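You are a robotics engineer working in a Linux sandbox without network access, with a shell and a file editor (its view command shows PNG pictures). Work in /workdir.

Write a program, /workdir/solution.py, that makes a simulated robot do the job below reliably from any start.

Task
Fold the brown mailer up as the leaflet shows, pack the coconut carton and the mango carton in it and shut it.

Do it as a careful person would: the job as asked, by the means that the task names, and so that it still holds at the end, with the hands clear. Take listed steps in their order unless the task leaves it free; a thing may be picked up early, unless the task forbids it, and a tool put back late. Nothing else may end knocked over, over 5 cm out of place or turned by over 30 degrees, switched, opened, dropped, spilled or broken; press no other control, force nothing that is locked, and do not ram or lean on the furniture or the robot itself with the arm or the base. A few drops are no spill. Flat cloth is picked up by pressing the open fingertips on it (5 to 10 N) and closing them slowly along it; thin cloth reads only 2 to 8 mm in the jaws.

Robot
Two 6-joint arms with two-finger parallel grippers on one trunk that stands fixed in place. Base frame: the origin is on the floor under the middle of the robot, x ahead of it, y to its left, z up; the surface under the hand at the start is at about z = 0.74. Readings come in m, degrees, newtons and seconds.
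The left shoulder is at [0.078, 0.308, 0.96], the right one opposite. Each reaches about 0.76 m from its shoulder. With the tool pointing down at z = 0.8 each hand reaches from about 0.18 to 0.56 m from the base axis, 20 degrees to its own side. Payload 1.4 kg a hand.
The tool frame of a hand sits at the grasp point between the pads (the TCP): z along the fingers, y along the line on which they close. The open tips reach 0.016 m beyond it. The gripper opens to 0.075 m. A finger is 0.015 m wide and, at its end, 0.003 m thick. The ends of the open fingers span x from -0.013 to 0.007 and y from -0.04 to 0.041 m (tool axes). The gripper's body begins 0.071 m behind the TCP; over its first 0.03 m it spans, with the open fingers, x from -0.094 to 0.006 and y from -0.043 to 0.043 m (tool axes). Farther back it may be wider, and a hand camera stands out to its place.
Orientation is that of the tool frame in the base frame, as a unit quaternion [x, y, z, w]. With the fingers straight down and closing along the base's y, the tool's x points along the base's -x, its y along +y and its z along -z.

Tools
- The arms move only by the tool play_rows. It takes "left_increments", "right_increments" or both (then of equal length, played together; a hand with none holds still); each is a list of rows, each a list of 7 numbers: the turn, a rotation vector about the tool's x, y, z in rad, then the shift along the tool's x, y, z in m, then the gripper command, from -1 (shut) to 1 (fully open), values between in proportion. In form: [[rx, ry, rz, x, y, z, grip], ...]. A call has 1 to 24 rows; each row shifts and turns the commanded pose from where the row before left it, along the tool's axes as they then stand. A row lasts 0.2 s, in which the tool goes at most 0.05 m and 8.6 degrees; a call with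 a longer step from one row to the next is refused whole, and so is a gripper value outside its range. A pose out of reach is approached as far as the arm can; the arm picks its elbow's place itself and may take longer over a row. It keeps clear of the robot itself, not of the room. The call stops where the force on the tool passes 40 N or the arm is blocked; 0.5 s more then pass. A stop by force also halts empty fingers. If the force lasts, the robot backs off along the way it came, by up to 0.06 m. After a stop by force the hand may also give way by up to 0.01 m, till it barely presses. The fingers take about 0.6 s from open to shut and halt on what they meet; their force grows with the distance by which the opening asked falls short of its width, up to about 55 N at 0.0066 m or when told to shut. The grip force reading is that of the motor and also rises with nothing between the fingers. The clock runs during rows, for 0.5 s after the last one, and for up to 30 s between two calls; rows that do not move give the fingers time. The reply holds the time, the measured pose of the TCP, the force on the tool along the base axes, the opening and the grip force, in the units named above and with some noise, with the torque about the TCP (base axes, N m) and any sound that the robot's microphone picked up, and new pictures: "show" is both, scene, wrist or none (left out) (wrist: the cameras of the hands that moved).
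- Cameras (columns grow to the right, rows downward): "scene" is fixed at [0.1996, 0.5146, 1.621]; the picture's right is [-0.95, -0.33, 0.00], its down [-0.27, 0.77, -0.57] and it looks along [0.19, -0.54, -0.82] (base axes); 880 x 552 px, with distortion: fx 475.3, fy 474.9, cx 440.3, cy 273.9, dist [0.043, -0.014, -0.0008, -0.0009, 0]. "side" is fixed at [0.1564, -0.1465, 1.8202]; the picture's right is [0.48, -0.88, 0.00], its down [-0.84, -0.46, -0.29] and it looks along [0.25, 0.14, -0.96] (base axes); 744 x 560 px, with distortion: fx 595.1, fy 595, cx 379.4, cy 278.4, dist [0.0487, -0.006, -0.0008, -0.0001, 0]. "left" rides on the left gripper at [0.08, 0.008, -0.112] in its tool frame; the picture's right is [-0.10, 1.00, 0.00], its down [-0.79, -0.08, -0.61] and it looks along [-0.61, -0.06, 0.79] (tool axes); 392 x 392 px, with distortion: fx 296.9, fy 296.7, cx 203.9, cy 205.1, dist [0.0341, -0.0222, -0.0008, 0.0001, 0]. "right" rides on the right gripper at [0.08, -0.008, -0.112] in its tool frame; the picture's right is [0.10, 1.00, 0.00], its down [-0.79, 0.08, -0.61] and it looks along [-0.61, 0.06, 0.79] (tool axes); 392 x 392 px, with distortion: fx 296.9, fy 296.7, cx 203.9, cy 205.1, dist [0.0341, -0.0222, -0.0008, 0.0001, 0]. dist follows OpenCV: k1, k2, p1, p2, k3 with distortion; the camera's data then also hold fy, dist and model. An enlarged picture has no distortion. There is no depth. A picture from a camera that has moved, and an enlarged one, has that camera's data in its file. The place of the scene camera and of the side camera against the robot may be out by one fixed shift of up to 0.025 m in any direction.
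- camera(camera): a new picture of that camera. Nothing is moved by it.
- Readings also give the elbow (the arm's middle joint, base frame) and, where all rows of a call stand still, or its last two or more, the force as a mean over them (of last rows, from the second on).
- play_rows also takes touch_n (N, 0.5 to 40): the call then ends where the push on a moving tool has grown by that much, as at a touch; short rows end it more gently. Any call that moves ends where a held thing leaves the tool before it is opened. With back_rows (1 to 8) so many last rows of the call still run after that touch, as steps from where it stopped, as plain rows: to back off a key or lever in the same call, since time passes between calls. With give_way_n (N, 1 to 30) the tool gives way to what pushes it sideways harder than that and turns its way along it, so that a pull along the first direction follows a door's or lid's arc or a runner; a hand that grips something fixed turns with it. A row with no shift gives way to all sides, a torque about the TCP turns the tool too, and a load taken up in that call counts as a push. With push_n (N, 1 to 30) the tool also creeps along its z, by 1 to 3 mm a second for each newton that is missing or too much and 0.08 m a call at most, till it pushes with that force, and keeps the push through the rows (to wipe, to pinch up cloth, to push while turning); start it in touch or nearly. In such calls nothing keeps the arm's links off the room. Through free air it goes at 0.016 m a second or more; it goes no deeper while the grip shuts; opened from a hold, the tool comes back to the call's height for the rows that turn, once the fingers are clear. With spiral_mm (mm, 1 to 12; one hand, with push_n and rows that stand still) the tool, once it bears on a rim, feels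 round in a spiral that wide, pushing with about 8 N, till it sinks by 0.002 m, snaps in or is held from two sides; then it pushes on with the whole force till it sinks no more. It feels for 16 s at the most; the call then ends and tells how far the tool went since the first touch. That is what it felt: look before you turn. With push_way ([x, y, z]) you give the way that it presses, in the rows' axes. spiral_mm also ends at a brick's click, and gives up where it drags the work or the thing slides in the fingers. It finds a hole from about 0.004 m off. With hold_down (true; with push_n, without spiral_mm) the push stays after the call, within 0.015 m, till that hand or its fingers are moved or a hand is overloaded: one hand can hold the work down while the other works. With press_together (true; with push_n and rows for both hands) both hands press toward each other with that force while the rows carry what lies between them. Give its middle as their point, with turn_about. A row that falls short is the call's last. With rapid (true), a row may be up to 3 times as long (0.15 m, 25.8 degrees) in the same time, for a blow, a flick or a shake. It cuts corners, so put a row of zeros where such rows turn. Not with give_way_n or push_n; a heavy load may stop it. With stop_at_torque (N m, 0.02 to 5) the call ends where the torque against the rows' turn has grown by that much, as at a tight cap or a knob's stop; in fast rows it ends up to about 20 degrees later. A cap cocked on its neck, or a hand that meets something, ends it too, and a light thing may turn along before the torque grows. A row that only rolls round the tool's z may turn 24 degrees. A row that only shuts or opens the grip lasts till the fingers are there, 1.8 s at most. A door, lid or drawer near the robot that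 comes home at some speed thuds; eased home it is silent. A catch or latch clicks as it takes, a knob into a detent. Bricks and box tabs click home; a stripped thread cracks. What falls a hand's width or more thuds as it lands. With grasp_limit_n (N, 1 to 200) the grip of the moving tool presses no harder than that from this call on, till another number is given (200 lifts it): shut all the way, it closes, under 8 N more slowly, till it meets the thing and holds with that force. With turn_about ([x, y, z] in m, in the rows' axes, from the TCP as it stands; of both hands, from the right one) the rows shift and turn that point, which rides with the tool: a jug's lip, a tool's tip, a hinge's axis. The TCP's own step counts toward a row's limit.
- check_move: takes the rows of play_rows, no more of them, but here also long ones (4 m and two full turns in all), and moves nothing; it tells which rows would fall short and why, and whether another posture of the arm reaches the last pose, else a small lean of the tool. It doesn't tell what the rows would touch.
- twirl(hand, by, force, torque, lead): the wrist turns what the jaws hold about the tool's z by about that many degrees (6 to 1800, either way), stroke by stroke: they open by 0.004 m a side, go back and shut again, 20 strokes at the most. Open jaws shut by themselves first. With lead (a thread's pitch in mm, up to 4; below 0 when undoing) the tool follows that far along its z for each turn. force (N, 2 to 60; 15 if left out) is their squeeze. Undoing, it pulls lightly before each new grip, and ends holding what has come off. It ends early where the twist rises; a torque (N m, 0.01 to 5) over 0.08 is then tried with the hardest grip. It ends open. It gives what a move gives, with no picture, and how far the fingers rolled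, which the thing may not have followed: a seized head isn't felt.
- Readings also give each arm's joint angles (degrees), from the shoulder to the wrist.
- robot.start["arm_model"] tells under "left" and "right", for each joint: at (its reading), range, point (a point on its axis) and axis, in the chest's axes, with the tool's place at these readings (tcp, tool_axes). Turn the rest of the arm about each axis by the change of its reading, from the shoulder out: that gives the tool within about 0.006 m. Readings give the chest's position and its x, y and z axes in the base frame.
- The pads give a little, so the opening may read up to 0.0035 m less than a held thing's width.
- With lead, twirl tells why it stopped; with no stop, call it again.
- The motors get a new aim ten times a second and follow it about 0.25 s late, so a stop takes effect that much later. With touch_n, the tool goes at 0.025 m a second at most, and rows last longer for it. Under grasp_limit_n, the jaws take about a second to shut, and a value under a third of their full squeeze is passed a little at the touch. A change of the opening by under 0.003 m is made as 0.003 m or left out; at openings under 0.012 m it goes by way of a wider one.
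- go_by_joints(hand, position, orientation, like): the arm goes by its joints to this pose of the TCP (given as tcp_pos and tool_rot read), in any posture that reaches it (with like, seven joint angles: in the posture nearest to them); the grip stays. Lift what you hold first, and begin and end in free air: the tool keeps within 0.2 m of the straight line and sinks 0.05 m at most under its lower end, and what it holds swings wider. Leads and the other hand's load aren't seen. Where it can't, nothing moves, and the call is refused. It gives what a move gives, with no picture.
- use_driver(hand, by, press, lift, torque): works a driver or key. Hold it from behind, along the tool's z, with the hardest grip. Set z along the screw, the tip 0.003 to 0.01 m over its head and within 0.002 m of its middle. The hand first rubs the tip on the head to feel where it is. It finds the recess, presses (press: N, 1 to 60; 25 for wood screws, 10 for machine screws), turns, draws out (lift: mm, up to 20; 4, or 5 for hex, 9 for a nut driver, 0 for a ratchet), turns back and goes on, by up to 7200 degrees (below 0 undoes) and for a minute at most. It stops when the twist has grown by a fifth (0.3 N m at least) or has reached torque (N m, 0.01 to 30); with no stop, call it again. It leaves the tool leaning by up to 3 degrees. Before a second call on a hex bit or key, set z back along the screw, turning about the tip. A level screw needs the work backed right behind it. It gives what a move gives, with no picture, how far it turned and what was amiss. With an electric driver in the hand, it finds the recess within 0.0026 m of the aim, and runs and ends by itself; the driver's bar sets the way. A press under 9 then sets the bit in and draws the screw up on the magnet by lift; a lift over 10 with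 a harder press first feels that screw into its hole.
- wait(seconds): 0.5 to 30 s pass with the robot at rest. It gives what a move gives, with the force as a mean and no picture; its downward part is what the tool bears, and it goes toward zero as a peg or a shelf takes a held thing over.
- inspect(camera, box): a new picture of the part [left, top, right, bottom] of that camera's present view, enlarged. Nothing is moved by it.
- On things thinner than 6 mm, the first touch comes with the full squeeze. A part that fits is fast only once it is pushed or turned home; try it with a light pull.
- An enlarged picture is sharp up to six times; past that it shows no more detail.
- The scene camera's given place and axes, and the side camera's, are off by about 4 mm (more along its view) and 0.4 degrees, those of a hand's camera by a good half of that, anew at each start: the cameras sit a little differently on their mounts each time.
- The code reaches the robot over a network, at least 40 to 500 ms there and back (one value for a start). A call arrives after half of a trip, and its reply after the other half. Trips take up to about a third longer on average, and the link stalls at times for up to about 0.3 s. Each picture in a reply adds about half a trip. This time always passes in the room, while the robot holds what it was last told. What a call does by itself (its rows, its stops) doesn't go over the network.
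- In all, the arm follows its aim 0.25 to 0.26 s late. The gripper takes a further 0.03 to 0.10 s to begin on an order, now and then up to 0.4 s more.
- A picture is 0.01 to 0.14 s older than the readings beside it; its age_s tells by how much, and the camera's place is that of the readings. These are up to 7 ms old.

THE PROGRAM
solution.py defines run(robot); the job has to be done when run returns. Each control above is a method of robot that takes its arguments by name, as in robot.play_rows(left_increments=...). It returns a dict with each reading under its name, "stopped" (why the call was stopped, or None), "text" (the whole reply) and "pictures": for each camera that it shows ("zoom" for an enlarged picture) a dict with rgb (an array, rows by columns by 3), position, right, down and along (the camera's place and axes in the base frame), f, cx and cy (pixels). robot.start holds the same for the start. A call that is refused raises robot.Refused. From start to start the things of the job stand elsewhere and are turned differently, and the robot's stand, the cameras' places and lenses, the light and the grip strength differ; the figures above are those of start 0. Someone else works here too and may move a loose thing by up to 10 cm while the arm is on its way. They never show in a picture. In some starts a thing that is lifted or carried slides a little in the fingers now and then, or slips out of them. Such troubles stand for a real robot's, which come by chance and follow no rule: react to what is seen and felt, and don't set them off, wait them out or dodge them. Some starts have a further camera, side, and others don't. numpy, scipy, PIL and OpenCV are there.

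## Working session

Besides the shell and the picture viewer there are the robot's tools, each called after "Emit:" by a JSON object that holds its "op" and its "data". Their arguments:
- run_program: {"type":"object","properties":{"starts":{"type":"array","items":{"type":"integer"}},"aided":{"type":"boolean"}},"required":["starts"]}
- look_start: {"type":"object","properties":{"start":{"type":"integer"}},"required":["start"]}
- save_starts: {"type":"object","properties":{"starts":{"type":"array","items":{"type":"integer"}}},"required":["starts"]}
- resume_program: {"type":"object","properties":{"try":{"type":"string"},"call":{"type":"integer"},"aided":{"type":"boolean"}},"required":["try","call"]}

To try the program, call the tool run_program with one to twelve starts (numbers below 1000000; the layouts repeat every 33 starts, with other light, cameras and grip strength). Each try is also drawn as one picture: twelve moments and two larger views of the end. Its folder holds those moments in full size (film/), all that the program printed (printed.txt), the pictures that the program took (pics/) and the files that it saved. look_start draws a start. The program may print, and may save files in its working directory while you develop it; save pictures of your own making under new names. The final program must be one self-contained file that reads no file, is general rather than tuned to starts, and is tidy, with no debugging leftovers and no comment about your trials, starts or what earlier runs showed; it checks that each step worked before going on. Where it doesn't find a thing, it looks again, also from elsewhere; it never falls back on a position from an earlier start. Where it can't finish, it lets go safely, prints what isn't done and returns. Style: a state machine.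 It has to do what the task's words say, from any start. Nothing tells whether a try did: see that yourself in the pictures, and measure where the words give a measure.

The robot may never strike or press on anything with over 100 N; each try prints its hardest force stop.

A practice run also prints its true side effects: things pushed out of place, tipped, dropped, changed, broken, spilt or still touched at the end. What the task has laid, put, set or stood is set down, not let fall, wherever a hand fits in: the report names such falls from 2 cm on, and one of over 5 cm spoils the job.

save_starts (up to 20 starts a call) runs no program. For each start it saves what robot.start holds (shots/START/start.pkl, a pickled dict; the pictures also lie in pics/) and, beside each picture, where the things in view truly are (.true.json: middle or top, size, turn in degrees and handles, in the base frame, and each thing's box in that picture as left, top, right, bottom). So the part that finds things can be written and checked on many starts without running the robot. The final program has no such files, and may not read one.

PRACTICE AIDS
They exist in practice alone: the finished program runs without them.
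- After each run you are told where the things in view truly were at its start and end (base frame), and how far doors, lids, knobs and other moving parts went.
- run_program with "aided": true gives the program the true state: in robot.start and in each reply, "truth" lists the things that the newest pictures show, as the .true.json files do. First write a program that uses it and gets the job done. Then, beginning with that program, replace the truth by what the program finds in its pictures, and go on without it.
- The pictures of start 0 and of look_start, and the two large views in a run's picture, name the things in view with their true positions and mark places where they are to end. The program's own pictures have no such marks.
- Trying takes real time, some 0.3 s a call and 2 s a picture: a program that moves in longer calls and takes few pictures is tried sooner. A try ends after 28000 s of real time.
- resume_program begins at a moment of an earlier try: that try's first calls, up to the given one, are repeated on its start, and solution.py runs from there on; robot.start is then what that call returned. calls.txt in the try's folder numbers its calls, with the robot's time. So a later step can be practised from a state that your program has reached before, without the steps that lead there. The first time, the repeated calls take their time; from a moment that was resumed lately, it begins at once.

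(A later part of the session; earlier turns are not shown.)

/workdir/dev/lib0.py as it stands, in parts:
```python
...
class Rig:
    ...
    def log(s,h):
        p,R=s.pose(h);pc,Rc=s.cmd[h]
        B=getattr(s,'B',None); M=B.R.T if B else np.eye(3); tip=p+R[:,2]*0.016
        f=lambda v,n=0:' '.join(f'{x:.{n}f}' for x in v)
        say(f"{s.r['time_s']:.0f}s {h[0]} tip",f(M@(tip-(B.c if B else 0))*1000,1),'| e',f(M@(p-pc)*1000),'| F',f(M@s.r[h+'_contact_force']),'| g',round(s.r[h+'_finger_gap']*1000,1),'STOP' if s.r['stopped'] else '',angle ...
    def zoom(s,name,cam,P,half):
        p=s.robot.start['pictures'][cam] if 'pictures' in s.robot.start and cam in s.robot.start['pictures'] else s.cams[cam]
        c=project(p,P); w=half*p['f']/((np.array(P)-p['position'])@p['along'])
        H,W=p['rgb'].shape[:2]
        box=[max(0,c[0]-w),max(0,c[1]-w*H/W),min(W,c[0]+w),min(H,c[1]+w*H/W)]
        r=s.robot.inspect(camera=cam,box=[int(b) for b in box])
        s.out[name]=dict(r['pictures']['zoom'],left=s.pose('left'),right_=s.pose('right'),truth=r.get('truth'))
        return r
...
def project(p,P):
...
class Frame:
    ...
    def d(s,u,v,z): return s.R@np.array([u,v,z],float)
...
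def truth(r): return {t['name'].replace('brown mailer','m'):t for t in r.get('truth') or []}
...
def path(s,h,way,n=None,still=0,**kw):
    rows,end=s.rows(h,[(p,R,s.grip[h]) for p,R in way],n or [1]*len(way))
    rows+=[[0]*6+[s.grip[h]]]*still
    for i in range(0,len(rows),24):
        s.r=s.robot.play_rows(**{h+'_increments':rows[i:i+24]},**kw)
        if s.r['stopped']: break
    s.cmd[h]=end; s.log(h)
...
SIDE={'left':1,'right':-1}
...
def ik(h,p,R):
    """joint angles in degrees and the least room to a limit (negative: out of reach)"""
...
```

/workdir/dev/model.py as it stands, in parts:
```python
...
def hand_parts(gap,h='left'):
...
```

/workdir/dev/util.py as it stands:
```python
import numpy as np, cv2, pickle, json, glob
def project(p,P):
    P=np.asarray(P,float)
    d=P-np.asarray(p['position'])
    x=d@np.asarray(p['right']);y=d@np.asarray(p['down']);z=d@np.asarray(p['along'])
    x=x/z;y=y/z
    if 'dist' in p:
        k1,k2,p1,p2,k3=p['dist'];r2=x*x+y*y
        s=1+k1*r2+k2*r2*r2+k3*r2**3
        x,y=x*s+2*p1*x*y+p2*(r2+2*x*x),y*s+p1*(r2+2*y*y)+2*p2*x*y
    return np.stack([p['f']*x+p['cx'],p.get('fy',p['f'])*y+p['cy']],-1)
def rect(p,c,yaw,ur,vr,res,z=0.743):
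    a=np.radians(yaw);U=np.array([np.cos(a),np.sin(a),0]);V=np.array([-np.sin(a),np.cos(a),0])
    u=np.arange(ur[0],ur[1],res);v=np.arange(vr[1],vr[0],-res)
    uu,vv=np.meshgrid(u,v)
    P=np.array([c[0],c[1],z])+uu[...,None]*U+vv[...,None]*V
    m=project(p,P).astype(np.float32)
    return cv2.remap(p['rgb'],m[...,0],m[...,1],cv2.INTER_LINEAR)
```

View /tmp/a.png

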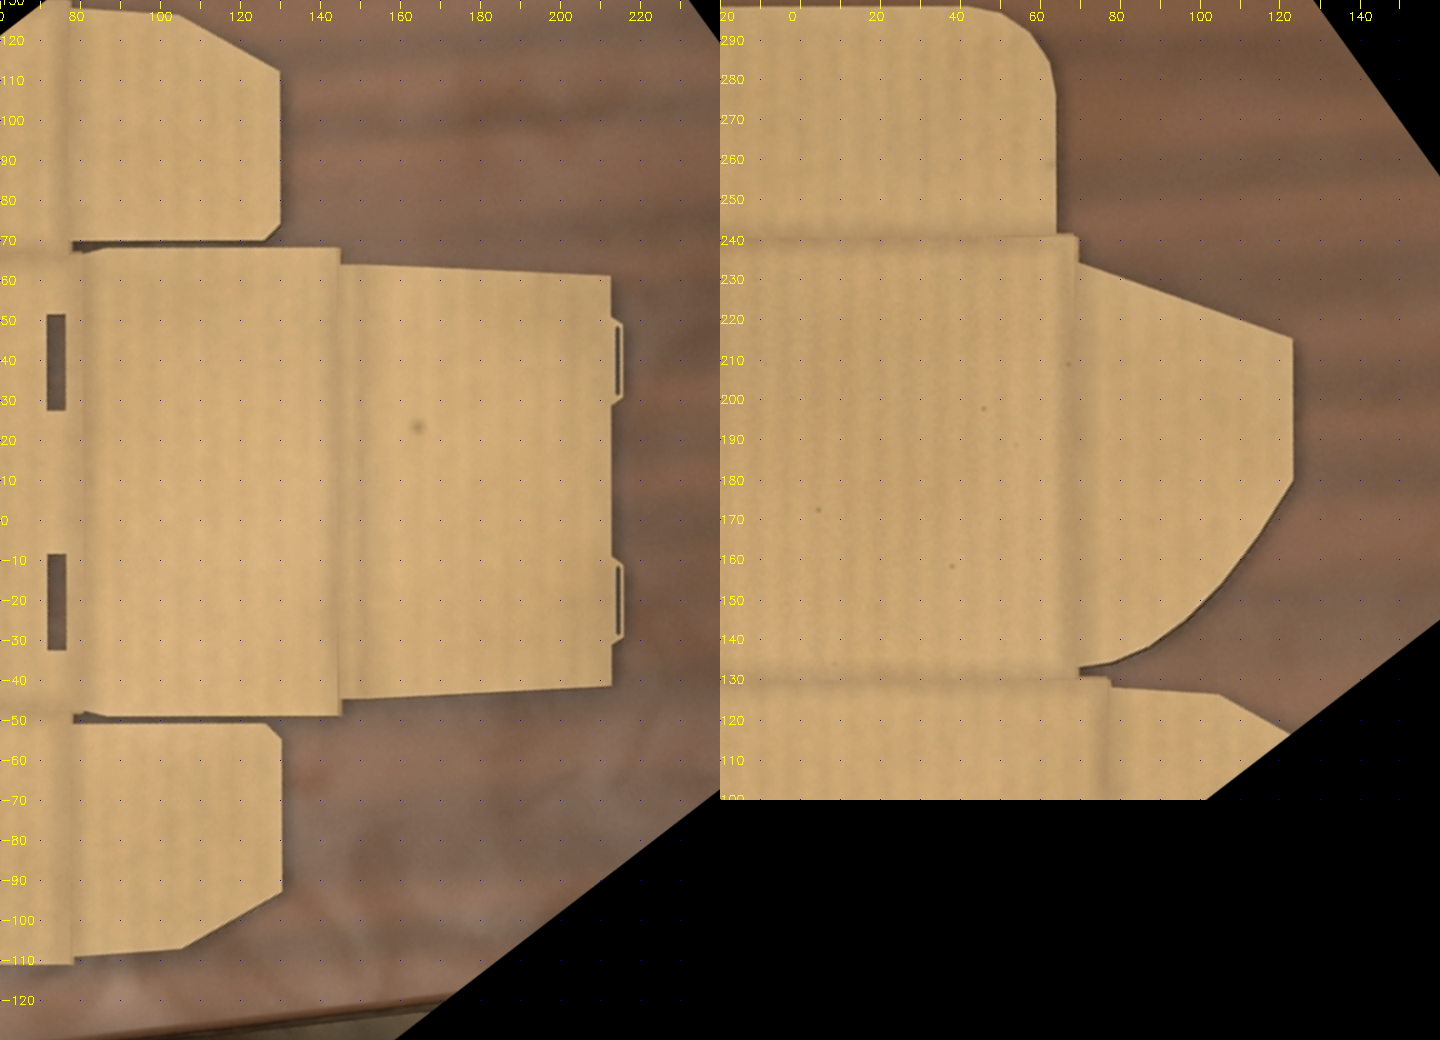

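```bash
cd /workdir; cat > /tmp/r.py <<'E'
import sys; sys.path.insert(0,'dev')
from util import *
ims=[]
for i in range(33):
    s=pickle.load(open(f'shots/{i}/start.pkl','rb'))
    im=cv2.resize(s['pictures']['scene']['rgb'],(300,188),interpolation=cv2.INTER_AREA).copy()
    cv2.putText(im,str(i),(4,16),0,0.55,(255,255,0),2); ims.append(im)
while len(ims)%6: ims.append(ims[0]*0)
cv2.imwrite('/tmp/a.png',np.vstack([np.hstack(ims[i:i+6]) for i in range(0,len(ims),6)])[:,:,::-1])
P=np.array([pickle.load(open(f'shots/{i}/start.pkl','rb'))['pictures']['scene']['position'] for i in range(33)]);print(P.min(0),P.max(0))
P=np.array([pickle.load(open(f'shots/{i}/start.pkl','rb'))['pictures']['side']['position'] for i in range(33)]);print(P.round(2)[:12])
E
python /tmp/r.py
```

```text
[-0.2148 -1.021   1.3214] [0.6915 0.9869 2.2648]
[[ 0.16 -0.15  1.82]
 [ 0.32  0.24  1.71]
 [ 0.26 -0.11  1.82]
 [ 0.18 -0.11  1.81]
 [ 0.24 -0.3   1.8 ]
 [ 0.13 -0.02  1.79]
 [ 0.27 -0.01  1.86]
 [ 0.63  0.1   1.85]
 [ 0.1  -0.33  1.75]
 [ 0.31  0.04  1.79]
 [ 0.49  0.14  1.88]
 [ 0.16  0.16  1.78]]
```

View /tmp/a.png

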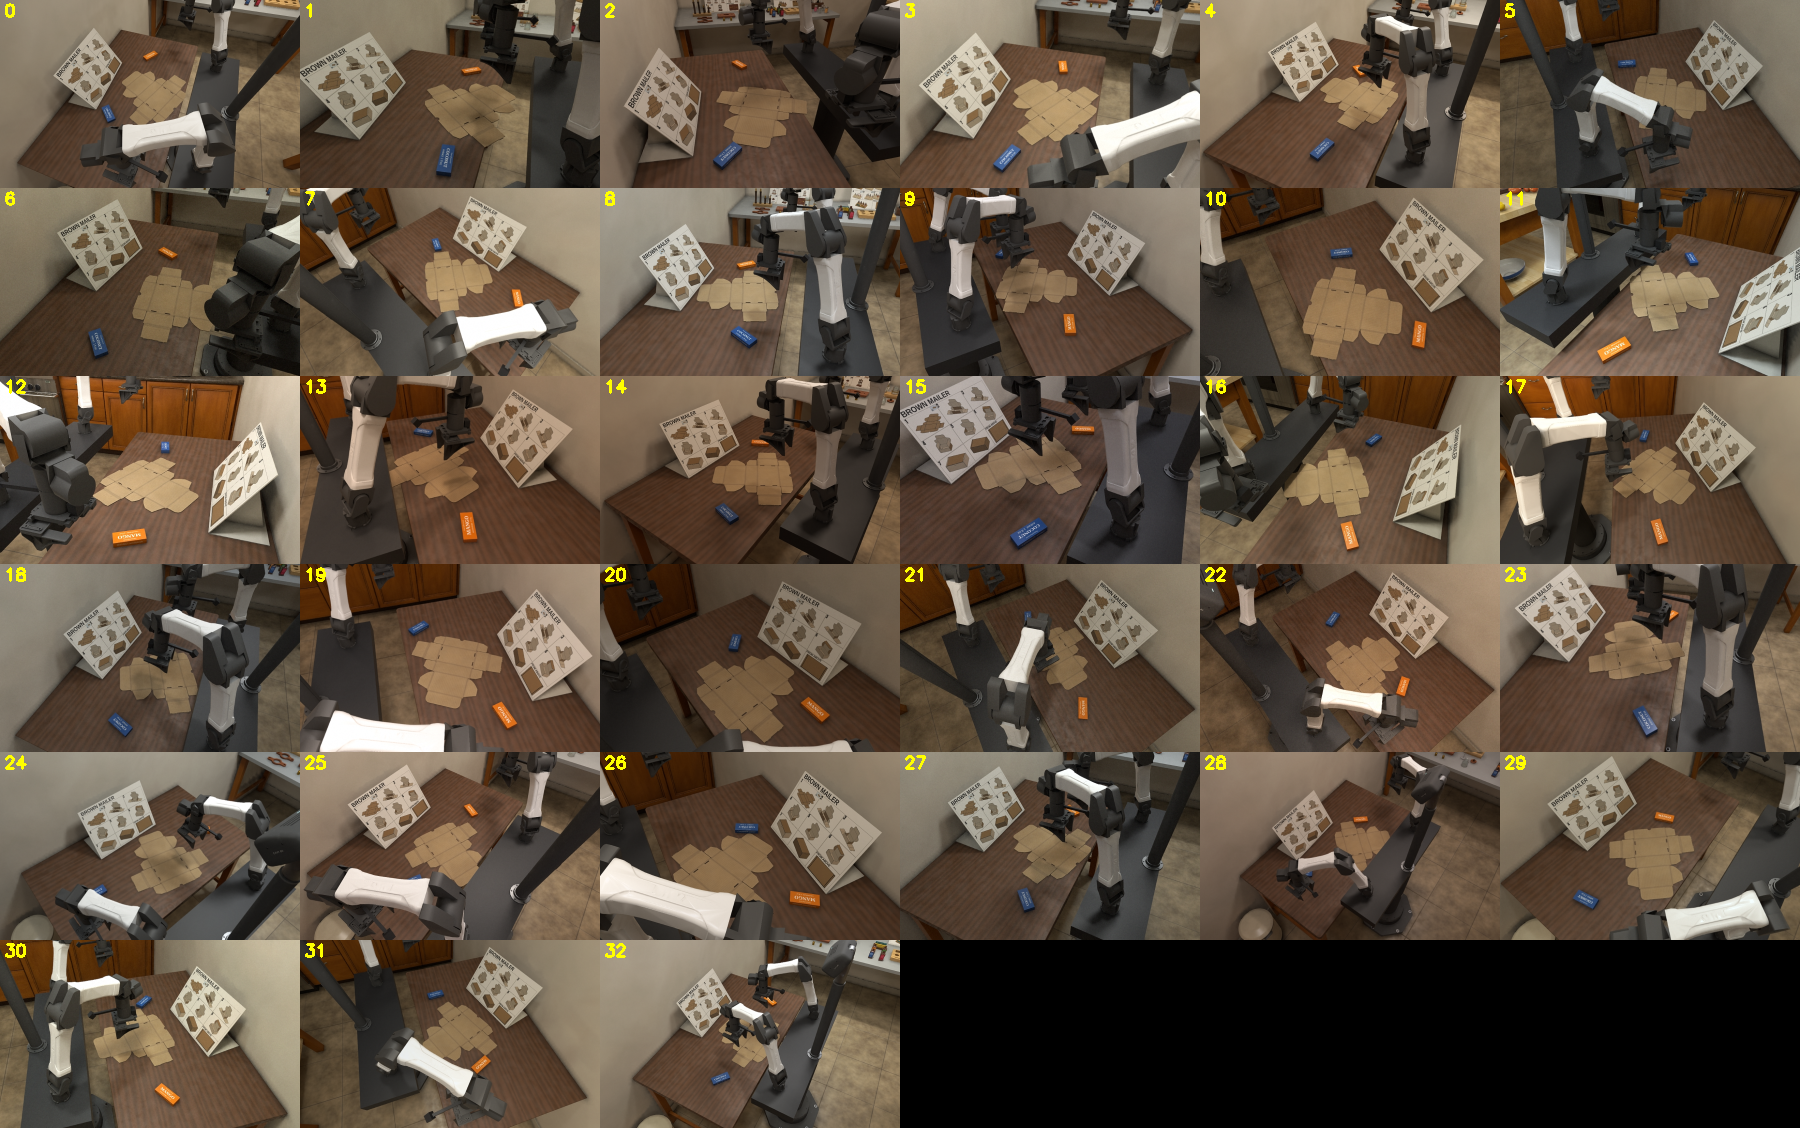

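```bash
cd /workdir; cat > dev/wfit.py <<'E'
import numpy as np, cv2, pickle
from scipy.ndimage import map_coordinates
from scipy.optimize import least_squares
exec(open('/workdir/dev/lib0.py').read())
HALF=[(11,-120.3),(90.5,-120.3),(90.5,-118.5),(118,-116.5),(142.5,-102),(142.5,-64),(139,-60.4),None,(143,-58.4),(157.3,-58.4),(157.3,-54.5),(224.8,-51.2),(224.8,-41),None,(224.8,-19),(224.8,19),None,(224.8,41),(224.8,51.2),(157.3,54.5),(157.3,58.4),(143,58.4),None,
(139,60.4),(142.5,64),(142.5,102),(118,116.5),(100,117.8),None,(100,128.5),(110,136),(120,146),(128,157),(136,170),(136,205),(82,224.5),(82,230.5),None,(77,232),(77,266),(75,275),(70,282),(62,286),(55,287),(0,287),None,
(84.4,18),(84.4,42),None,(88.9,42),(88.9,18),None,(84.4,-42),(84.4,-18),None,(88.9,-18),(88.9,-42),None,(84.4,42),(88.9,42),None,(88.9,18),(84.4,18),None,(84.4,-18),(88.9,-18),None,(88.9,-42),(84.4,-42)]
def samples(step=4):
    P=[];N=[]
    for a,b in zip(HALF,HALF[1:]):
        if a is None or b is None: continue
        a,b=np.array(a,float),np.array(b,float); L=np.linalg.norm(b-a); n=max(1,int(L/step)); d=(b-a)/L
        if L<3.5: continue
        for t in (np.arange(n)+.5)/n:
            for sg in(1,-1): P.append((a+(b-a)*t)*[sg,1]); N.append([d[1]*sg,-d[0]])
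    return np.array(P),np.array(N)
SP,SN=samples()
def moved(p,x):
    Q=Rot.from_rotvec(x[:3]).as_matrix(); q=dict(p); c=p['pivot']
    q['position']=c+Q@(np.array(p['position'])-c)+x[3:]
    for k in('right','down','along'): q[k]=Q@np.array(p[k])
    return q
def feat(rgb):
    f=np.log(cv2.GaussianBlur(rgb.astype(np.float32),(0,0),1.0)+4)
    ch=2*f[...,1]-f[...,0]-f[...,2]
    sat=f[...,0]-f[...,2]
    return f[...,1]+1.0*ch, sat
def handmask(p,h):
    import model
    m=np.zeros(p['rgb'].shape[:2],np.uint8); pos,R=p['pose']
    for k,v in model.hand_parts(75,h).items():
        if k[0]=='f' or k=='body':
            q=project({a:b for a,b in p.items() if a!='dist'},pos+v@R.T); cv2.fillConvexPoly(m,cv2.convexHull(np.clip(q,-3000,3000).astype(np.int32)),1)
    return cv2.dilate(m,np.ones((19,19),np.uint8))
def fit(p,B,h,dbg=False):
    F,sat=feat(p['rgb']); M=handmask(p,h); H,W=F.shape
    p=dict(p,pivot=p['pose'][0]+0.016*p['pose'][1][:,2])
    P=B.c+np.c_[SP,np.full(len(SP),2.6)]@B.R.T/1000; N=np.c_[SN,0*SN[:,0]]@B.R.T
    x=np.zeros(6)
    for w in(26,20,14,9,6,4,3,3):
        c=moved(p,x); z=(P-c['position'])@c['along']; a=project(c,P); t=project(c,P+np.cross([0,0,1],N)*1e-3)-a
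        n=np.c_[t[:,1],-t[:,0]]; n/=np.linalg.norm(n,axis=1)[:,None]; n*=np.sign(((project(c,P+N*1e-3)-a)*n).sum(1))[:,None]
        ok=(z>0.05)&(z<0.45)&(a>3).all(1)&(a[:,0]<W-4)&(a[:,1]<H-4)&(np.linalg.norm(P-c['position'],axis=1)<z*1.5)
        ok[ok]=M[a[ok,1].astype(int),a[ok,0].astype(int)]==0
        s=np.arange(-w-2,w+2.01,.5); G=a[ok,None]+s[:,None]*n[ok,None]
        v=map_coordinates(F,[G[...,1],G[...,0]],order=1,mode='nearest'); bad=map_coordinates(M,[G[...,1],G[...,0]],order=0,mode='constant',cval=1)
        g=(v[:,:-4]-v[:,4:])*(bad[:,:-4]+bad[:,4:]==0); k=g[:,1:-1].argmax(1)+1; i=np.arange(len(k)); gm=g[i,k]
        den=2*gm-g[i,k-1]-g[i,k+1]; d=s[k+2]+0.25*np.clip((g[i,k+1]-g[i,k-1])/np.maximum(den,1e-6),-2,2)
        good=gm>0.1; Pg=P[ok][good]; ng=n[ok][good]; tg=(a[ok]+d[:,None]*n[ok])[good]
        res=lambda x:np.r_[((project(moved(p,x),Pg)-tg)*ng).sum(1),x[:3]/0.06*w/4,x[3:]/0.008*w/4]
        r=least_squares(res,x,loss='cauchy',f_scale=w/6,x_scale=[.01]*3+[.002]*3); x=r.x
    e=res(x)[:-6]; cov=np.linalg.inv(r.jac.T@r.jac)*0.5**2
    im=p['rgb'].copy(); im[M>0]//=2
    for q in project(moved(p,x),P[ok]): cv2.circle(im,tuple(np.round(q*8).astype(int)),6,(0,255,0),-1,shift=3)
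    return x,(np.abs(e)<1).sum(),ok.sum(),np.sqrt(np.diag(cov)),im
if __name__=='__main__':
  ims=[];ALL={}
  for st in(32,20):
    o=pickle.load(open(f'/workdir/runs/013_start{st}/out.pkl','rb'))
    t=truth(o['side']); a=np.array(t['m right inner wall']['handles'][0])-t['m left inner wall']['handles'][0]
    B=Frame(t['m']['centre'],np.degrees(np.arctan2(a[1],a[0])))
    for k,p in o.items():
        if 'pose' not in p: continue
        x,n,m,sd,im=fit(p,B,'left' if k[0]=='l' else 'right'); R=p['pose'][1]
        f=lambda v,n=1:' '.join(f'{a:5.{n}f}' for a in v)
        print(st,f'{k:3s}',n,m,'rot',f(np.degrees(x[:3])),'| tool',f(np.degrees(R.T@x[:3])),'| tip',f(x[3:]*1000),'| sd',f(sd[3:]*1000),'| q',f(p['q'][:2]+p['q'][3:],0))
        ALL[st,k]=(x,p['pose'],p['q'],sd,n/m)
        if st==32: ims.append(cv2.resize(im,(260,260),interpolation=cv2.INTER_AREA))
  cv2.imwrite('/tmp/a.png',np.vstack([np.hstack(ims[i:i+6]) for i in range(0,len(ims),6)])[:,:,::-1]); pickle.dump(ALL,open('/tmp/wfit.pkl','wb'))
E
cd dev; time python wfit.py
```

```text
32 l0  150 154 rot   2.0   1.2  -3.6 | tool  -1.8   1.5   3.6 | tip   0.9   6.7  -0.7 | sd   0.2   0.2   0.2 | q    31    30    87    62    90    24
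32 l1  163 164 rot   2.3   1.4  -3.2 | tool  -0.1   2.7   3.2 | tip   3.3   7.2  -1.2 | sd   0.2   0.2   0.2 | q    36    31    87    62    90   -21
32 l2  99 101 rot   1.9   1.7  -3.6 | tool  -2.6  -0.1   3.6 | tip  -2.1   7.2  -2.0 | sd   0.7   0.6   0.5 | q    28    22   103    56    90    70
32 l3  101 103 rot   2.1   1.3  -3.2 | tool  -2.0   1.6   3.2 | tip   1.6   9.2  -0.3 | sd   0.1   0.1   0.2 | q    30    35   100    46    90    23
32 l4  97 104 rot   1.4   1.1  -3.1 | tool  -1.3   2.1   2.6 | tip   0.1   6.1  -1.7 | sd   0.1   0.2   0.2 | q    17    28   112    38    74    10
32 l5  208 213 rot   0.8   0.1  -2.7 | tool  -0.8   1.8   2.0 | tip   1.9   1.7  -0.7 | sd   0.1   0.1   0.2 | q     5    34   107    40    52    -2
32 l6  143 155 rot   1.3   0.6  -2.7 | tool   1.7   1.6   1.9 | tip   0.9   2.4  -1.8 | sd   0.2   0.2   0.2 | q    14    20   114    42    59   -69
32 l7  119 130 rot   3.4   0.2  -2.8 | tool   1.4   2.8   3.2 | tip   3.8  10.1  -5.6 | sd   0.1   0.1   0.3 | q    44     6   142     6    82   -45
32 l8  165 166 rot   1.4   0.9  -3.1 | tool   1.5   2.1   2.4 | tip   4.2   4.0  -0.1 | sd   0.1   0.1   0.2 | q    24    58    52    75    72   -62
32 l9  176 183 rot   1.3   0.3  -2.5 | tool   1.7   1.8   1.5 | tip   1.2   1.7  -2.7 | sd   0.2   0.3   0.2 | q    14    33    98    44    46   -66
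32 l10 156 165 rot   3.8   0.7  -3.4 | tool  -1.5   2.4   4.3 | tip   5.0  11.3  -4.5 | sd   0.2   0.2   0.3 | q    52    26    98    43   101    12
32 l11 138 143 rot   1.9   1.3  -3.5 | tool  -1.7   1.5   3.5 | tip   1.8   8.7  -0.2 | sd   0.3   0.3   0.3 | q    31    30    88    62    90    23
32 r0  137 138 rot  -2.2   2.4  -0.5 | tool   2.5   2.1   0.5 | tip   2.0 -12.3  -0.6 | sd   0.3   0.9   0.5 | q    30    23    98    59    89    36
32 r1  110 113 rot  -3.2   2.1  -1.0 | tool   1.0   3.7   1.0 | tip   3.8 -12.4  -0.6 | sd   0.5   0.3   0.2 | q    35    25    96    60    90    -8
32 r2  102 102 rot  -2.6   2.5  -0.6 | tool   3.5  -0.8   0.6 | tip   0.5 -11.7  -3.9 | sd   0.4   0.4   0.4 | q    28    14   113    53    90    84
32 r3  85 87 rot  -2.9   2.1  -0.9 | tool   3.2   1.8   1.0 | tip   2.4 -12.7  -0.8 | sd   0.1   0.3   0.3 | q    29    28   111    41    90    36
32 r4  90 92 rot  -1.8   3.3  -1.0 | tool   2.2   2.6   1.8 | tip  -0.2  -8.7  -3.8 | sd   0.1   0.2   0.3 | q    16    17   127    29    75    24
32 r5  181 186 rot  -1.1   4.1  -1.0 | tool   1.7   2.4   3.2 | tip   0.3  -1.4  -2.9 | sd   0.1   0.1   0.3 | q     1    20   129    24    53    11
32 r6  161 168 rot  -2.0   3.9  -0.9 | tool  -2.1   2.9   2.7 | tip  -1.0  -5.7  -5.7 | sd   0.1   0.2   0.2 | q    14     7   131    30    61   -54
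32 r7  142 147 rot  -3.7   1.9  -1.2 | tool  -0.6   4.2   0.6 | tip   7.3 -17.5  -8.1 | sd   0.1   0.2   0.3 | q    50     3   145     6    91   -26
32 r8  159 162 rot  -2.7   3.2  -0.8 | tool  -1.8   3.3   2.1 | tip   2.5  -8.2  -0.2 | sd   0.1   0.1   0.2 | q    19    44    79    60    71   -52
32 r9  196 199 rot  -2.0   4.4  -0.7 | tool  -1.9   3.0   3.4 | tip   0.2  -3.9  -6.8 | sd   0.2   0.2   0.2 | q    12    19   119    26    49   -51
32 r10 149 154 rot  -3.7   1.2  -0.8 | tool   2.9   2.6  -0.3 | tip   8.3 -16.9  -5.2 | sd   0.3   0.2   0.3 | q    51    26    97    47   104    25
32 r11 142 143 rot  -2.1   2.3  -0.5 | tool   2.4   2.1   0.5 | tip   2.6 -13.8  -1.1 | sd   0.3   0.9   0.4 | q    29    24    98    58    90    36
20 l0  145 147 rot   3.4   2.0  -4.0 | tool  -3.5   1.8   4.0 | tip  -0.2   4.1   2.1 | sd   0.3   0.3   0.3 | q    17    32    85    62    89    21
20 l1  166 168 rot   4.1   2.0  -3.6 | tool  -1.4   4.4   3.6 | tip   2.3   4.9   2.9 | sd   0.3   0.2   0.2 | q    22    32    85    63    90   -23
20 l2  99 101 rot   3.7   2.8  -4.1 | tool  -4.5  -1.3   4.0 | tip  -1.9   2.0  -1.0 | sd   0.8   0.5   0.6 | q    14    24   100    57    90    67
20 l3  94 101 rot   3.8   2.1  -3.7 | tool  -4.0   1.8   3.6 | tip  -0.0   5.0   2.2 | sd   0.1   0.2   0.3 | q    16    36    98    46    90    21
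20 l4  91 95 rot   2.9   2.3  -3.6 | tool  -3.1   3.0   2.9 | tip  -2.0   1.6  -0.6 | sd   0.1   0.2   0.2 | q     3    30   108    41    74     8
20 l5  176 185 rot   2.6   1.2  -3.0 | tool  -2.6   2.6   1.8 | tip  -0.9  -3.3  -2.6 | sd   0.1   0.1   0.3 | q    -8    37   102    44    52    -5
20 l6  136 152 rot   2.8   1.7  -2.9 | tool   2.0   3.4   1.7 | tip  -1.1   0.8  -2.9 | sd   0.2   0.2   0.2 | q     1    23   110    45    59   -72
20 l7  126 133 rot   5.3   0.9  -2.5 | tool   1.1   4.7   3.4 | tip   3.9   7.5  -4.3 | sd   0.1   0.1   0.3 | q    29     6   142     8    80   -48
20 l8  157 158 rot   3.2   2.1  -3.9 | tool   1.9   4.4   2.6 | tip  -0.6   2.5   0.5 | sd   0.1   0.2   0.3 | q    10    62    46    78    72   -64
20 l9  153 179 rot   3.2   1.4  -2.5 | tool   1.6   3.9   1.0 | tip   0.5  -0.1  -5.5 | sd   0.2   0.2   0.2 | q     1    35    93    47    46   -68
20 l10 145 158 rot   5.5   1.1  -3.0 | tool  -3.4   2.9   4.5 | tip   5.8   9.1  -1.2 | sd   0.3   0.2   0.3 | q    38    26    99    42   101     9
20 l11 134 142 rot   3.5   2.1  -3.9 | tool  -3.6   1.8   4.0 | tip   0.2   5.4   2.8 | sd   0.3   0.3   0.3 | q    17    32    84    63    90    20
20 r0  134 144 rot   0.2   0.8  -0.9 | tool  -0.2   0.8   0.9 | tip   1.1  -0.4  -1.1 | sd   0.3   0.4   0.3 | q    33    54    48    78    90    29
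20 r1  127 133 rot  -0.5   0.9  -1.4 | tool  -0.4   0.9   1.4 | tip  -1.3  -0.9  -2.5 | sd   0.3   0.2   0.2 | q    37    55    46    79    90   -16
20 r2  101 103 rot  -0.2   0.7  -1.0 | tool   0.6   0.3   1.0 | tip   1.9  -2.5  -2.8 | sd   0.5   0.4   0.5 | q    31    40    75    66    90    77
20 r3  93 98 rot  -0.3   0.7  -1.3 | tool   0.2   0.7   1.3 | tip   1.8  -1.7  -1.7 | sd   0.1   0.4   0.4 | q    32    52    69    59    90    29
20 r4  92 92 rot   0.0   1.4  -1.2 | tool  -0.1   1.0   1.6 | tip   1.2  -1.2  -1.8 | sd   0.1   0.3   0.3 | q    22    41    90    45    75    19
20 r5  201 205 rot  -0.3   1.9  -1.2 | tool   0.2   0.8   2.1 | tip   1.3   0.7   0.7 | sd   0.1   0.1   0.2 | q    12    43    91    40    52    11
20 r6  159 169 rot  -0.6   2.1  -1.1 | tool  -1.1   0.7   2.1 | tip  -3.3  -1.5  -1.2 | sd   0.1   0.2   0.2 | q    21    33    95    43    60   -58
20 r7  129 144 rot  -0.9   1.7  -0.8 | tool  -1.3   1.2   1.1 | tip  -3.5  -2.2  -4.7 | sd   0.1   0.1   0.3 | q    45    23   120    12    84   -41
20 r9  177 191 rot  -0.8   2.3  -0.7 | tool  -1.0   0.9   2.2 | tip  -1.6  -0.9  -0.3 | sd   0.2   0.3   0.3 | q    20    45    76    44    48   -54
20 r10 152 155 rot  -0.3   1.1  -0.9 | tool  -0.2   1.2   0.8 | tip   1.3  -1.0  -4.8 | sd   0.4   0.2   0.3 | q    50    47    64    56   102    13
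20 r11 126 130 rot   0.4   0.9  -0.9 | tool  -0.4   0.8   0.9 | tip   1.7  -1.8  -0.8 | sd   0.4   0.9   0.6 | q    33    53    49    78    90    28
real	0m3.017s
user	0m2.818s
sys	0m0.194s
```

View /tmp/a.png

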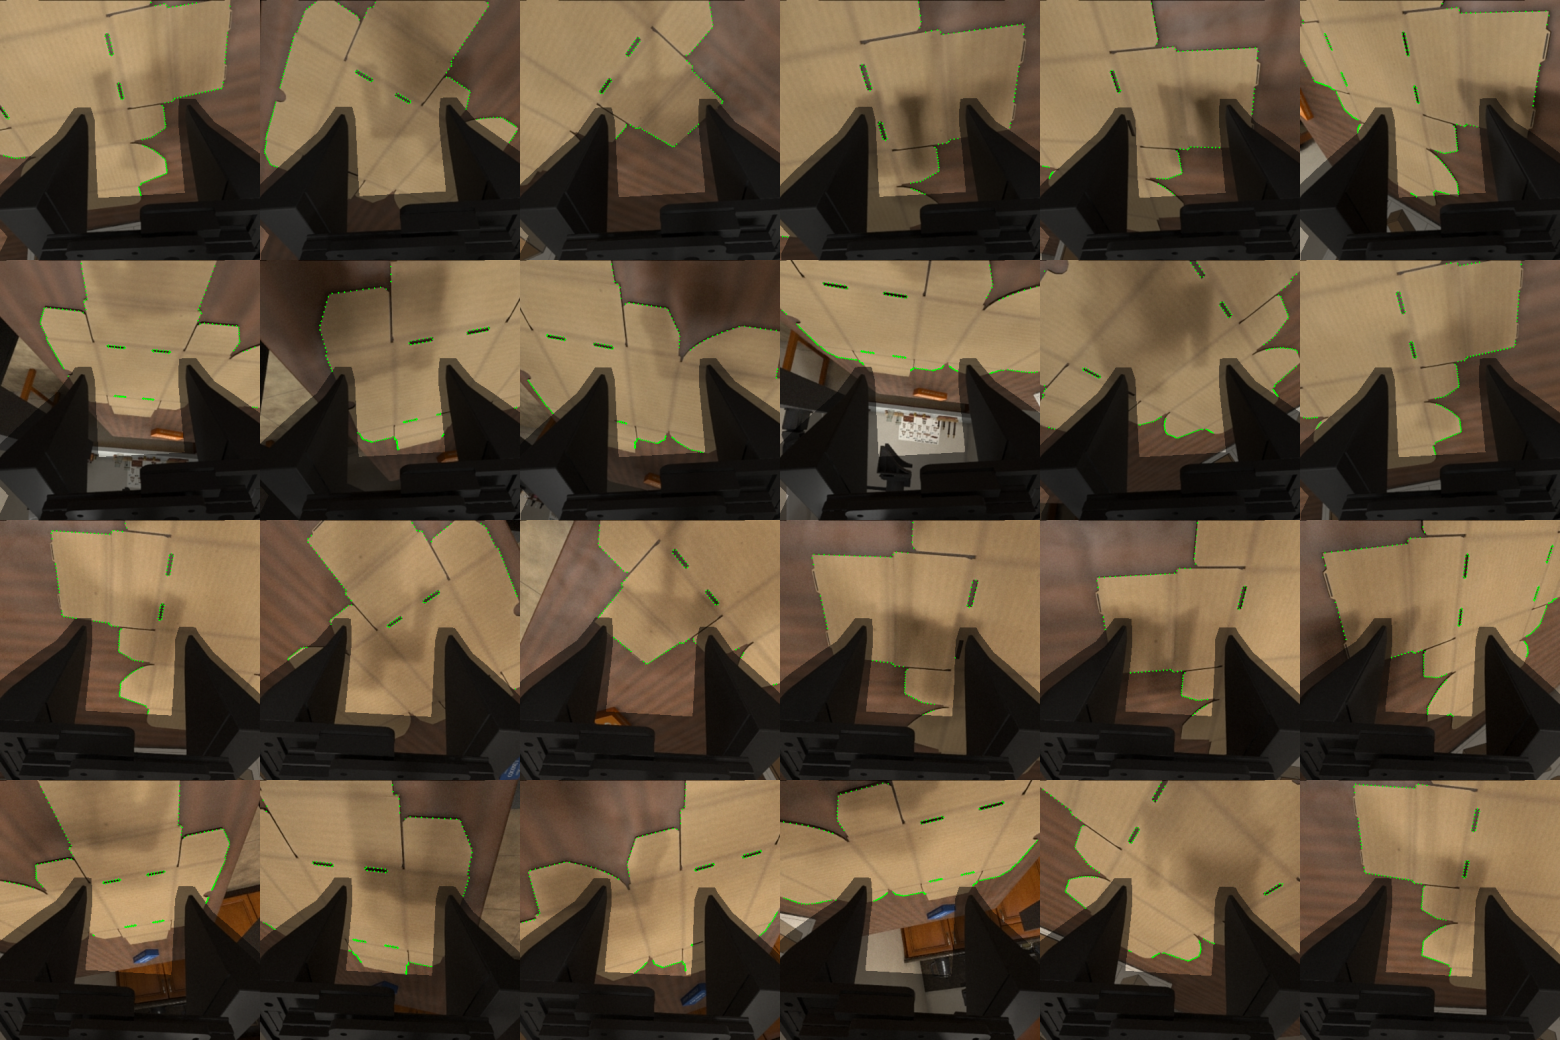

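```bash
cd /workdir/dev; cat > /tmp/k.py <<'E'
import pickle,numpy as np
exec(open('/workdir/dev/lib0.py').read())
A=pickle.load(open('/tmp/wfit.pkl','rb'))
def chain(h,p,R):
    q,_=ik(h,p,R); sg=SIDE[h]
    a=np.radians(-sg*q[0]); e=np.array([np.cos(a),np.sin(a),0]); l=np.array([-e[1],e[0],0]); Z=np.array([0,0,1.])
    d=lambda ang: e*np.sin(np.radians(ang))+Z*np.cos(np.radians(ang))
    O=np.array([0.06,0.3*sg,0.96]);S=O+0.02*e; E=S+0.264*d(q[1]); J=E+0.2522*d(q[1]+q[2]-13.77)
    n=d(q[1]+q[2]+q[3]); W=J+0.074*n; a5=d(q[1]+q[2]+q[3]-90)
    return [(O,Z),(S,l),(E,l),(J,l),(W,a5),(W,R[:,2])]
def design(h,p,R,mode):
    ch=chain(h,p,R); tip=p+0.016*R[:,2]
    J=np.array([np.r_[a,np.cross(a,tip-o)] for o,a in ch]).T
    S,E,Jt,W=ch[1][0],ch[2][0],ch[3][0],ch[4][0]
    masses=[(1.0,(S+E)/2,2),(0.9,(E+Jt)/2,3),(0.45,(Jt+W)/2,4),(0.35,W,5),(0.7,W+R[:,2]*0.07,6)]
    tau=np.array([sum(np.cross(c-o,[0,0,-9.8*m])@a for m,c,k in masses if k>j) for j,(o,a) in enumerate(ch)])
    cols=[J[:,j] for j in range(6)]; pri=[0.05]*6
    cam=p+R@[0.08,0,-0.112]
    for i in range(3): cols.append(np.r_[R[:,i],np.cross(R[:,i],tip-cam)]); pri.append(0.005)
    for i in range(3): cols.append(np.r_[0,0,0,R[:,i]]); pri.append(0.002)
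    if 'g' in mode:
        for j in(1,2,3,4): cols.append(J[:,j]*tau[j]); pri.append(0.005 if j<3 else 0.02)
    if 'b' in mode:
        for i in range(3): cols.append(np.r_[0,0,0,np.eye(3)[i]]); pri.append(0.003)
        for i in range(2): cols.append(np.r_[np.eye(3)[i],np.cross(np.eye(3)[i],tip-ch[0][0])]); pri.append(0.01)
    return np.array(cols).T,np.array(pri),tau
for mode in('','g','gb'):
 for st in(32,20):
  for h in('left','right'):
    ks=[k for k in A if k[0]==st and k[1][0]==h[0]]
    D=[design(h,*A[k][1],mode) for k in ks]; w=1/np.array([.003]*3+[.001]*3)
    M=np.vstack([d[0]*w[:,None] for d in D]+[np.diag(1/D[0][1])]); y=np.r_[np.concatenate([A[k][0]*w for k in ks]),0*D[0][1]]
    x=np.linalg.lstsq(M,y,rcond=None)[0]
    r=np.array([A[k][0]-d[0]@x for k,d in zip(ks,D)])
    print(mode,st,h,'rms deg',np.degrees(r[:,:3].std(0)).round(2),'mm',(r[:,3:].std(0)*1000).round(1),'off',np.degrees(x[:6]).round(1),'cam',np.degrees(x[6:9]).round(1),(x[9:12]*1000).round(1),np.degrees(x[12:16]).round(2),(x[16:19]*1000).round(1),np.degrees(x[19:]).round(1))
    if mode=='g' and st==32 and h=='right':
        for k,rr,d in zip(ks,r,D): print(k,np.degrees(rr[:3]).round(1),(rr[3:]*1000).round(1),d[2].round(1))
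E
python /tmp/k.py
```

```text
 32 left rms deg [0.14 0.24 0.19] mm [1.8 2.7 2. ] off [ 0.2  1.4 -2.1  3.2  1.1  3.6] cam [ 0.3 -0.   0. ] [-1.4  0.3  1.6] [] [] []
 32 right rms deg [0.25 0.35 0.18] mm [2.  3.6 2. ] off [-0.9  1.8 -2.8  4.8 -1.5 -0.2] cam [-0.6  0.   0.1] [-1.7 -1.9  4.5] [] [] []
 20 left rms deg [0.25 0.29 0.22] mm [2.6 2.8 1.7] off [-0.8  2.3 -4.2  5.1  2.9  2.9] cam [0.  0.1 0.1] [-0.4 -1.2  2.7] [] [] []
 20 right rms deg [0.26 0.2  0.22] mm [0.7 0.7 1.2] off [-0.3  0.6 -0.6  1.1 -0.2  0.9] cam [-0.6  0.1 -0. ] [-2.4  0.7  0.3] [] [] []
g 32 left rms deg [0.2 0.2 0.2] mm [1.2 1.9 1.5] off [ 0.1  2.3 -2.9  3.   1.2  3.5] cam [0.2 0.1 0. ] [-0.9  0.7  1.2] [-0.1   0.16  1.27 -1.29] [] []
g 32 right rms deg [0.39 0.24 0.2 ] mm [1.1 2.5 1.7] off [-0.9  2.3 -2.8  4.7 -1.6 -0.2] cam [-0.4  0.2  0.1] [-1.1 -2.3  4.9] [-0.07 -0.07  1.68 -1.89] [] []
(32, 'r0') [0.4 0.1 0.4] [1.1 0.8 0.8] [ 0.   7.5  4.6  0.  -0.  -0. ]
(32, 'r1') [-0.2 -0.1 -0.2] [ 1.1  0.  -0.4] [ 0.   7.8  4.6 -0.  -0.   0. ]
(32, 'r2') [0.  0.4 0.2] [ 0.6  0.4 -0.7] [ 0.   6.3  4.4 -0.  -0.  -0. ]
(32, 'r3') [-0.3 -0.2 -0.1] [ 0.8 -0.2  2.2] [ 0.   7.4  3.9 -0.  -0.  -0. ]
(32, 'r4') [ 0.1 -0.1 -0.1] [0.2 0.6 0.9] [ 0.   6.   3.8  0.1 -0.1 -0. ]
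(32, 'r5') [-0.4  0.3 -0.2] [-0.3  3.7  2.5] [ 0.   6.1  3.5  0.1 -0.3 -0. ]
(32, 'r6') [ 0.1  0.  -0.1] [-0.5  0.5 -1.5] [ 0.   5.2  4.2  0.3 -0.2 -0. ]
(32, 'r7') [ 0.9 -0.3  0.2] [ 1.8 -6.9 -1.3] [ 0.   4.5  4.   0.6  0.  -0. ]
(32, 'r8') [-0.5  0.4 -0.1] [3.6 2.  2.4] [ 0.   9.7  4.5 -0.1 -0.2  0. ]
(32, 'r9') [-0.2  0.4  0.2] [-0.5  1.4 -0.7] [ 0.   6.8  4.4  0.4 -0.3  0. ]
(32, 'r10') [ 0.  -0.1  0.2] [ 1.5 -2.1 -3.4] [ 0.   8.1  4.8  0.2  0.1 -0. ]
(32, 'r11') [0.5 0.1 0.3] [ 1.7 -0.5  0.3] [ 0.   7.6  4.6  0.   0.  -0. ]
g 20 left rms deg [0.2  0.35 0.24] mm [2.1 2.2 1.3] off [-0.9  3.  -4.   5.1  3.   2.8] cam [0.  0.2 0.1] [ 0.3 -1.   2.8] [-0.08 -0.11  1.14 -1.28] [] []
g 20 right rms deg [0.21 0.17 0.19] mm [0.6 0.6 1.1] off [-0.3  1.1 -0.6  1.2  0.   0.9] cam [-0.4  0.  -0. ] [-2.2  0.6  1.5] [-0.05 -0.06  0.91  0.91] [] []
gb 32 left rms deg [0.1  0.14 0.16] mm [0.6 0.5 0.4] off [-0.4  0.9  0.   1.8  0.4  2.9] cam [ 0.1 -0.1  0. ] [-0.4  0.5  0.7] [-0.03  0.1   0.57  0.36] [10.1 -0.1  0.9] [ 0.3 -0.8]
gb 32 right rms deg [0.26 0.13 0.2 ] mm [0.5 0.6 0.8] off [ 0.1  0.7  0.2  3.  -1.2  0.8] cam [-0.2  0.   0.1] [-0.9 -2.   2.4] [-0.01  0.08  0.95  0.6 ] [14.3  0.1  0.4] [ 0.2 -0.8]
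gb 20 left rms deg [0.18 0.22 0.19] mm [0.6 0.6 0.6] off [-0.4  1.4 -0.8  3.5  2.7  3.3] cam [ 0.1 -0.1  0.1] [ 0.8 -0.8  1. ] [-0.01  0.02  0.55  0.94] [10.7 -6.5  1.9] [ 0.1 -0.7]
gb 20 right rms deg [0.2  0.13 0.2 ] mm [0.6 0.6 0.8] off [ 0.   1.5 -0.2  0.8  0.3  1.2] cam [-0.4 -0.  -0. ] [-2.   0.5  2.1] [-0.07 -0.01  0.6   1.61] [ 2.6 -2.   1.4] [ 0.  -0.5]
```

```bash
cd /workdir; cat > /tmp/k.py <<'E'
import pickle,numpy as np,json
exec(open('/workdir/dev/lib0.py').read())
for i in (0,20,32):
    s=pickle.load(open(f'shots/{i}/start.pkl','rb'))
    m=s['arm_model']['left']
    print(i,s['chest position'],m if i==0 else m['joints'][0] if isinstance(m,dict) and 'joints' in m else '')
    for h in('left','right'):
        print(s[h+'_joint angles'],ik(h,s[h+'_tcp_pos'],Rot.from_quat(s[h+'_tool_rot']).as_matrix())[0].round(1))
print([k for k in s])
A=pickle.load(open('/tmp/wfit.pkl','rb'))
for k in [(32,'l7'),(32,'r6'),(20,'r9')]: print(A[k][2],ik('left' if k[1][0]=='l' else 'right',*A[k][1])[0].round(1))
E
python /tmp/k.py; cat runs/012_start0/calls.txt | tail -12; ls runs/012_start0; cat runs/012_start0/log.txt | tail -30
```

```text
0 [0.0002, 0.0, 0.96] {'at': [-25.15, 5.92, 0.0, 97.95, 76.57, 90.5, -24.54], 'range': [[-148.0, 173.0], [-88.0, 118.0], [0.0, 0.0], [2.0, 175.0], [-88.0, 88.0], [2.0, 178.0], [-118.0, 118.0]], 'point': [[0.06, 0.3, -0.0409], [0.0781, 0.3085, 0.0], [0.0781, 0.3085, 0.0], [0.1028, 0.32, 0.2626], [0.3311, 0.4272, 0.2621], [0.3663, 0.4438, 0.1878], [0.3302, 0.4272, 0.1528]], 'axis': [[0.0, 0.0, -1.0], [-0.425, 0.9052, 0.0], [0.0, 0.0, 0.0], [-0.425, 0.9052, 0.0], [-0.425, 0.9052, 0.0], [0.9052, 0.425, -0.0076], [0.0106, -0.0047, 0.9999]], 'slides': [False, False, False, False, False, False, False], 'tcp': [0.2848, 0.4273, 0.0223], 'tool_axes':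 [[-0.9999, -0.0106, 0.0106], [-0.0106, 0.9999, 0.0048], [-0.0106, 0.0047, -0.9999]]}
[-25.2, 5.9, 0.0, 97.9, 76.6, 90.5, -24.5] [-25.1   5.9  98.1  76.4  90.6  24.5]
[-44.5, 23.8, 0.0, 81.8, 73.9, 90.2, -44.0] [-44.5  23.9  81.9  73.8  89.8 -44. ]
20 [-0.0001, 0.0002, 0.9601] 
[-40.6, 3.9, 0.0, 93.5, 82.8, 90.4, -40.0] [-40.6   3.8  93.7  82.6  90.4  40. ]
[-26.2, 6.3, 0.0, 104.4, 69.9, 90.3, -25.7] [-26.2   6.3 104.6  69.8  89.7 -25.7]
32 [-0.0001, 0.0002, 0.96] 
[20.6, 19.9, 0.0, 87.2, 72.4, 90.5, 20.1] [ 20.6  20.   87.3  72.3  90.5 -20.2]
[18.9, 17.4, 0.0, 90.5, 71.6, 89.6, 18.3] [19.  17.4 90.7 71.4 90.3 18.4]
['stopped', 'text', 'time_s', 'left_tcp_pos', 'left_tool_rot', 'left_contact_force', 'left_torque', 'left_finger_gap', 'left_grasp_force', 'left_joint angles', 'left_elbow', 'right_tcp_pos', 'right_tool_rot', 'right_contact_force', 'right_torque', 'right_finger_gap', 'right_grasp_force', 'right_joint angles', 'right_elbow', 'chest position', 'chest axes', 'pictures', 'arm_model']
[43.5, 6.5, 0.0, 142.2, 6.3, 81.9, -45.2] [ 43.5   6.6 142.2   6.1  81.9  45.1]
[14.1, 7.4, 0.0, 130.8, 30.0, 61.0, -53.6] [ 14.2   7.5 131.   29.7 118.9 -53.4]
[19.5, 45.2, 0.0, 75.5, 43.6, 47.9, -54.0] [ 19.6  45.2  75.6  43.5 132.1 -54. ]
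39 96.0 s play_rows
40 99.3 s play_rows
41 99.6 s inspect
42 103.2 s play_rows
43 106.9 s play_rows
44 107.3 s inspect
45 111.2 s play_rows
46 116.8 s play_rows
47 118.5 s play_rows
48 122.2 s play_rows
49 133.1 s wait
50 133.5 s inspect
calls.txt
film
film.png
log.txt
out.pkl
pics
printed.txt
solution.py
77s l tip -198.1 -6.5 8.9 | e 1 -3 -1 | F -0 3 -0 | g 0.0  [333 -65 741 -114/0] leinwa=8 leouwa=8 lewato=24
78s l tip -152.3 -7.0 8.8 | e -2 -4 -3 | F -2 2 -1 | g 0.0  [333 -65 741 -114/0] leinwa=16 leouwa=15 lewato=44
fold 60 1
80s l tip -127.2 -5.6 38.0 | e -9 -3 -5 | F -6 2 3 | g 0.0  [333 -65 741 -114/0] leinwa=8 leouwa=48 lewato=24
82s l tip -142.5 -6.0 20.0 | e -4 -3 -1 | F -1 -3 3 | g 0.0  [333 -65 741 -114/0] leinwa=13 leouwa=28 lewato=38
fold 90 1
85s l tip -97.1 -5.8 51.7 | e -4 -3 2 | F -3 1 8 | g 0.0  [333 -65 741 -114/0] leouwa=81 lewato=-5
88s l tip -140.1 -5.6 22.5 | e -2 -3 1 | F -3 -4 5 | g 0.0  [333 -65 741 -114/0] leinwa=15 leouwa=32 lewato=33
fold 90 15
93s l tip -96.2 -5.1 52.0 | e -3 -2 2 | F -3 0 7 | g 0.0  [333 -65 741 -114/0] leouwa=83 lewato=-7
96s l tip -139.4 -4.3 22.6 | e -1 -1 1 | F -0 -4 4 | g 0.0  [333 -65 741 -114/0] leinwa=18 leouwa=33 lewato=32
fold 115 1
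99s l tip -75.8 -5.7 44.6 | e -4 -3 -1 | F -2 0 1 | g 0.0  [333 -65 741 -114/0] leinwa=5 leouwa=110 lewato=-3
103s l tip -140.5 -5.8 20.0 | e -2 -3 -1 | F -0 -3 1 | g 0.0  [333 -65 741 -114/0] leinwa=6 leouwa=57
fold 135 1
107s l tip -61.2 -6.3 35.4 | e -3 -3 0 | F -2 -2 2 | g 0.0  [333 -65 741 -114/0] leinwa=7 leouwa=133 lewato=4
111s l tip -140.3 -5.6 20.6 | e -2 -3 -0 | F -0 -2 1 | g 0.0  [333 -65 741 -114/0] leinwa=7 leouwa=70 lewato=3
fold 135 15
118s l tip -61.3 -7.0 35.7 | e -4 -4 0 | F -1 -2 2 | g 0.0  [333 -65 741 -114/0] leinwa=7 leouwa=133 lewato=3
122s l tip -140.2 -5.2 19.9 | e -2 -2 -1 | F 1 -3 1 | g 0.0  [333 -65 741 -114/0] leinwa=7 leouwa=77 lewato=3
133s l tip -140.3 -4.7 19.7 | e -2 -2 -1 | F 1 -1 0 | g 0.0  [333 -65 741 -114/0] leinwa=7 leouwa=77 lewato=3
82.7626416683197
```

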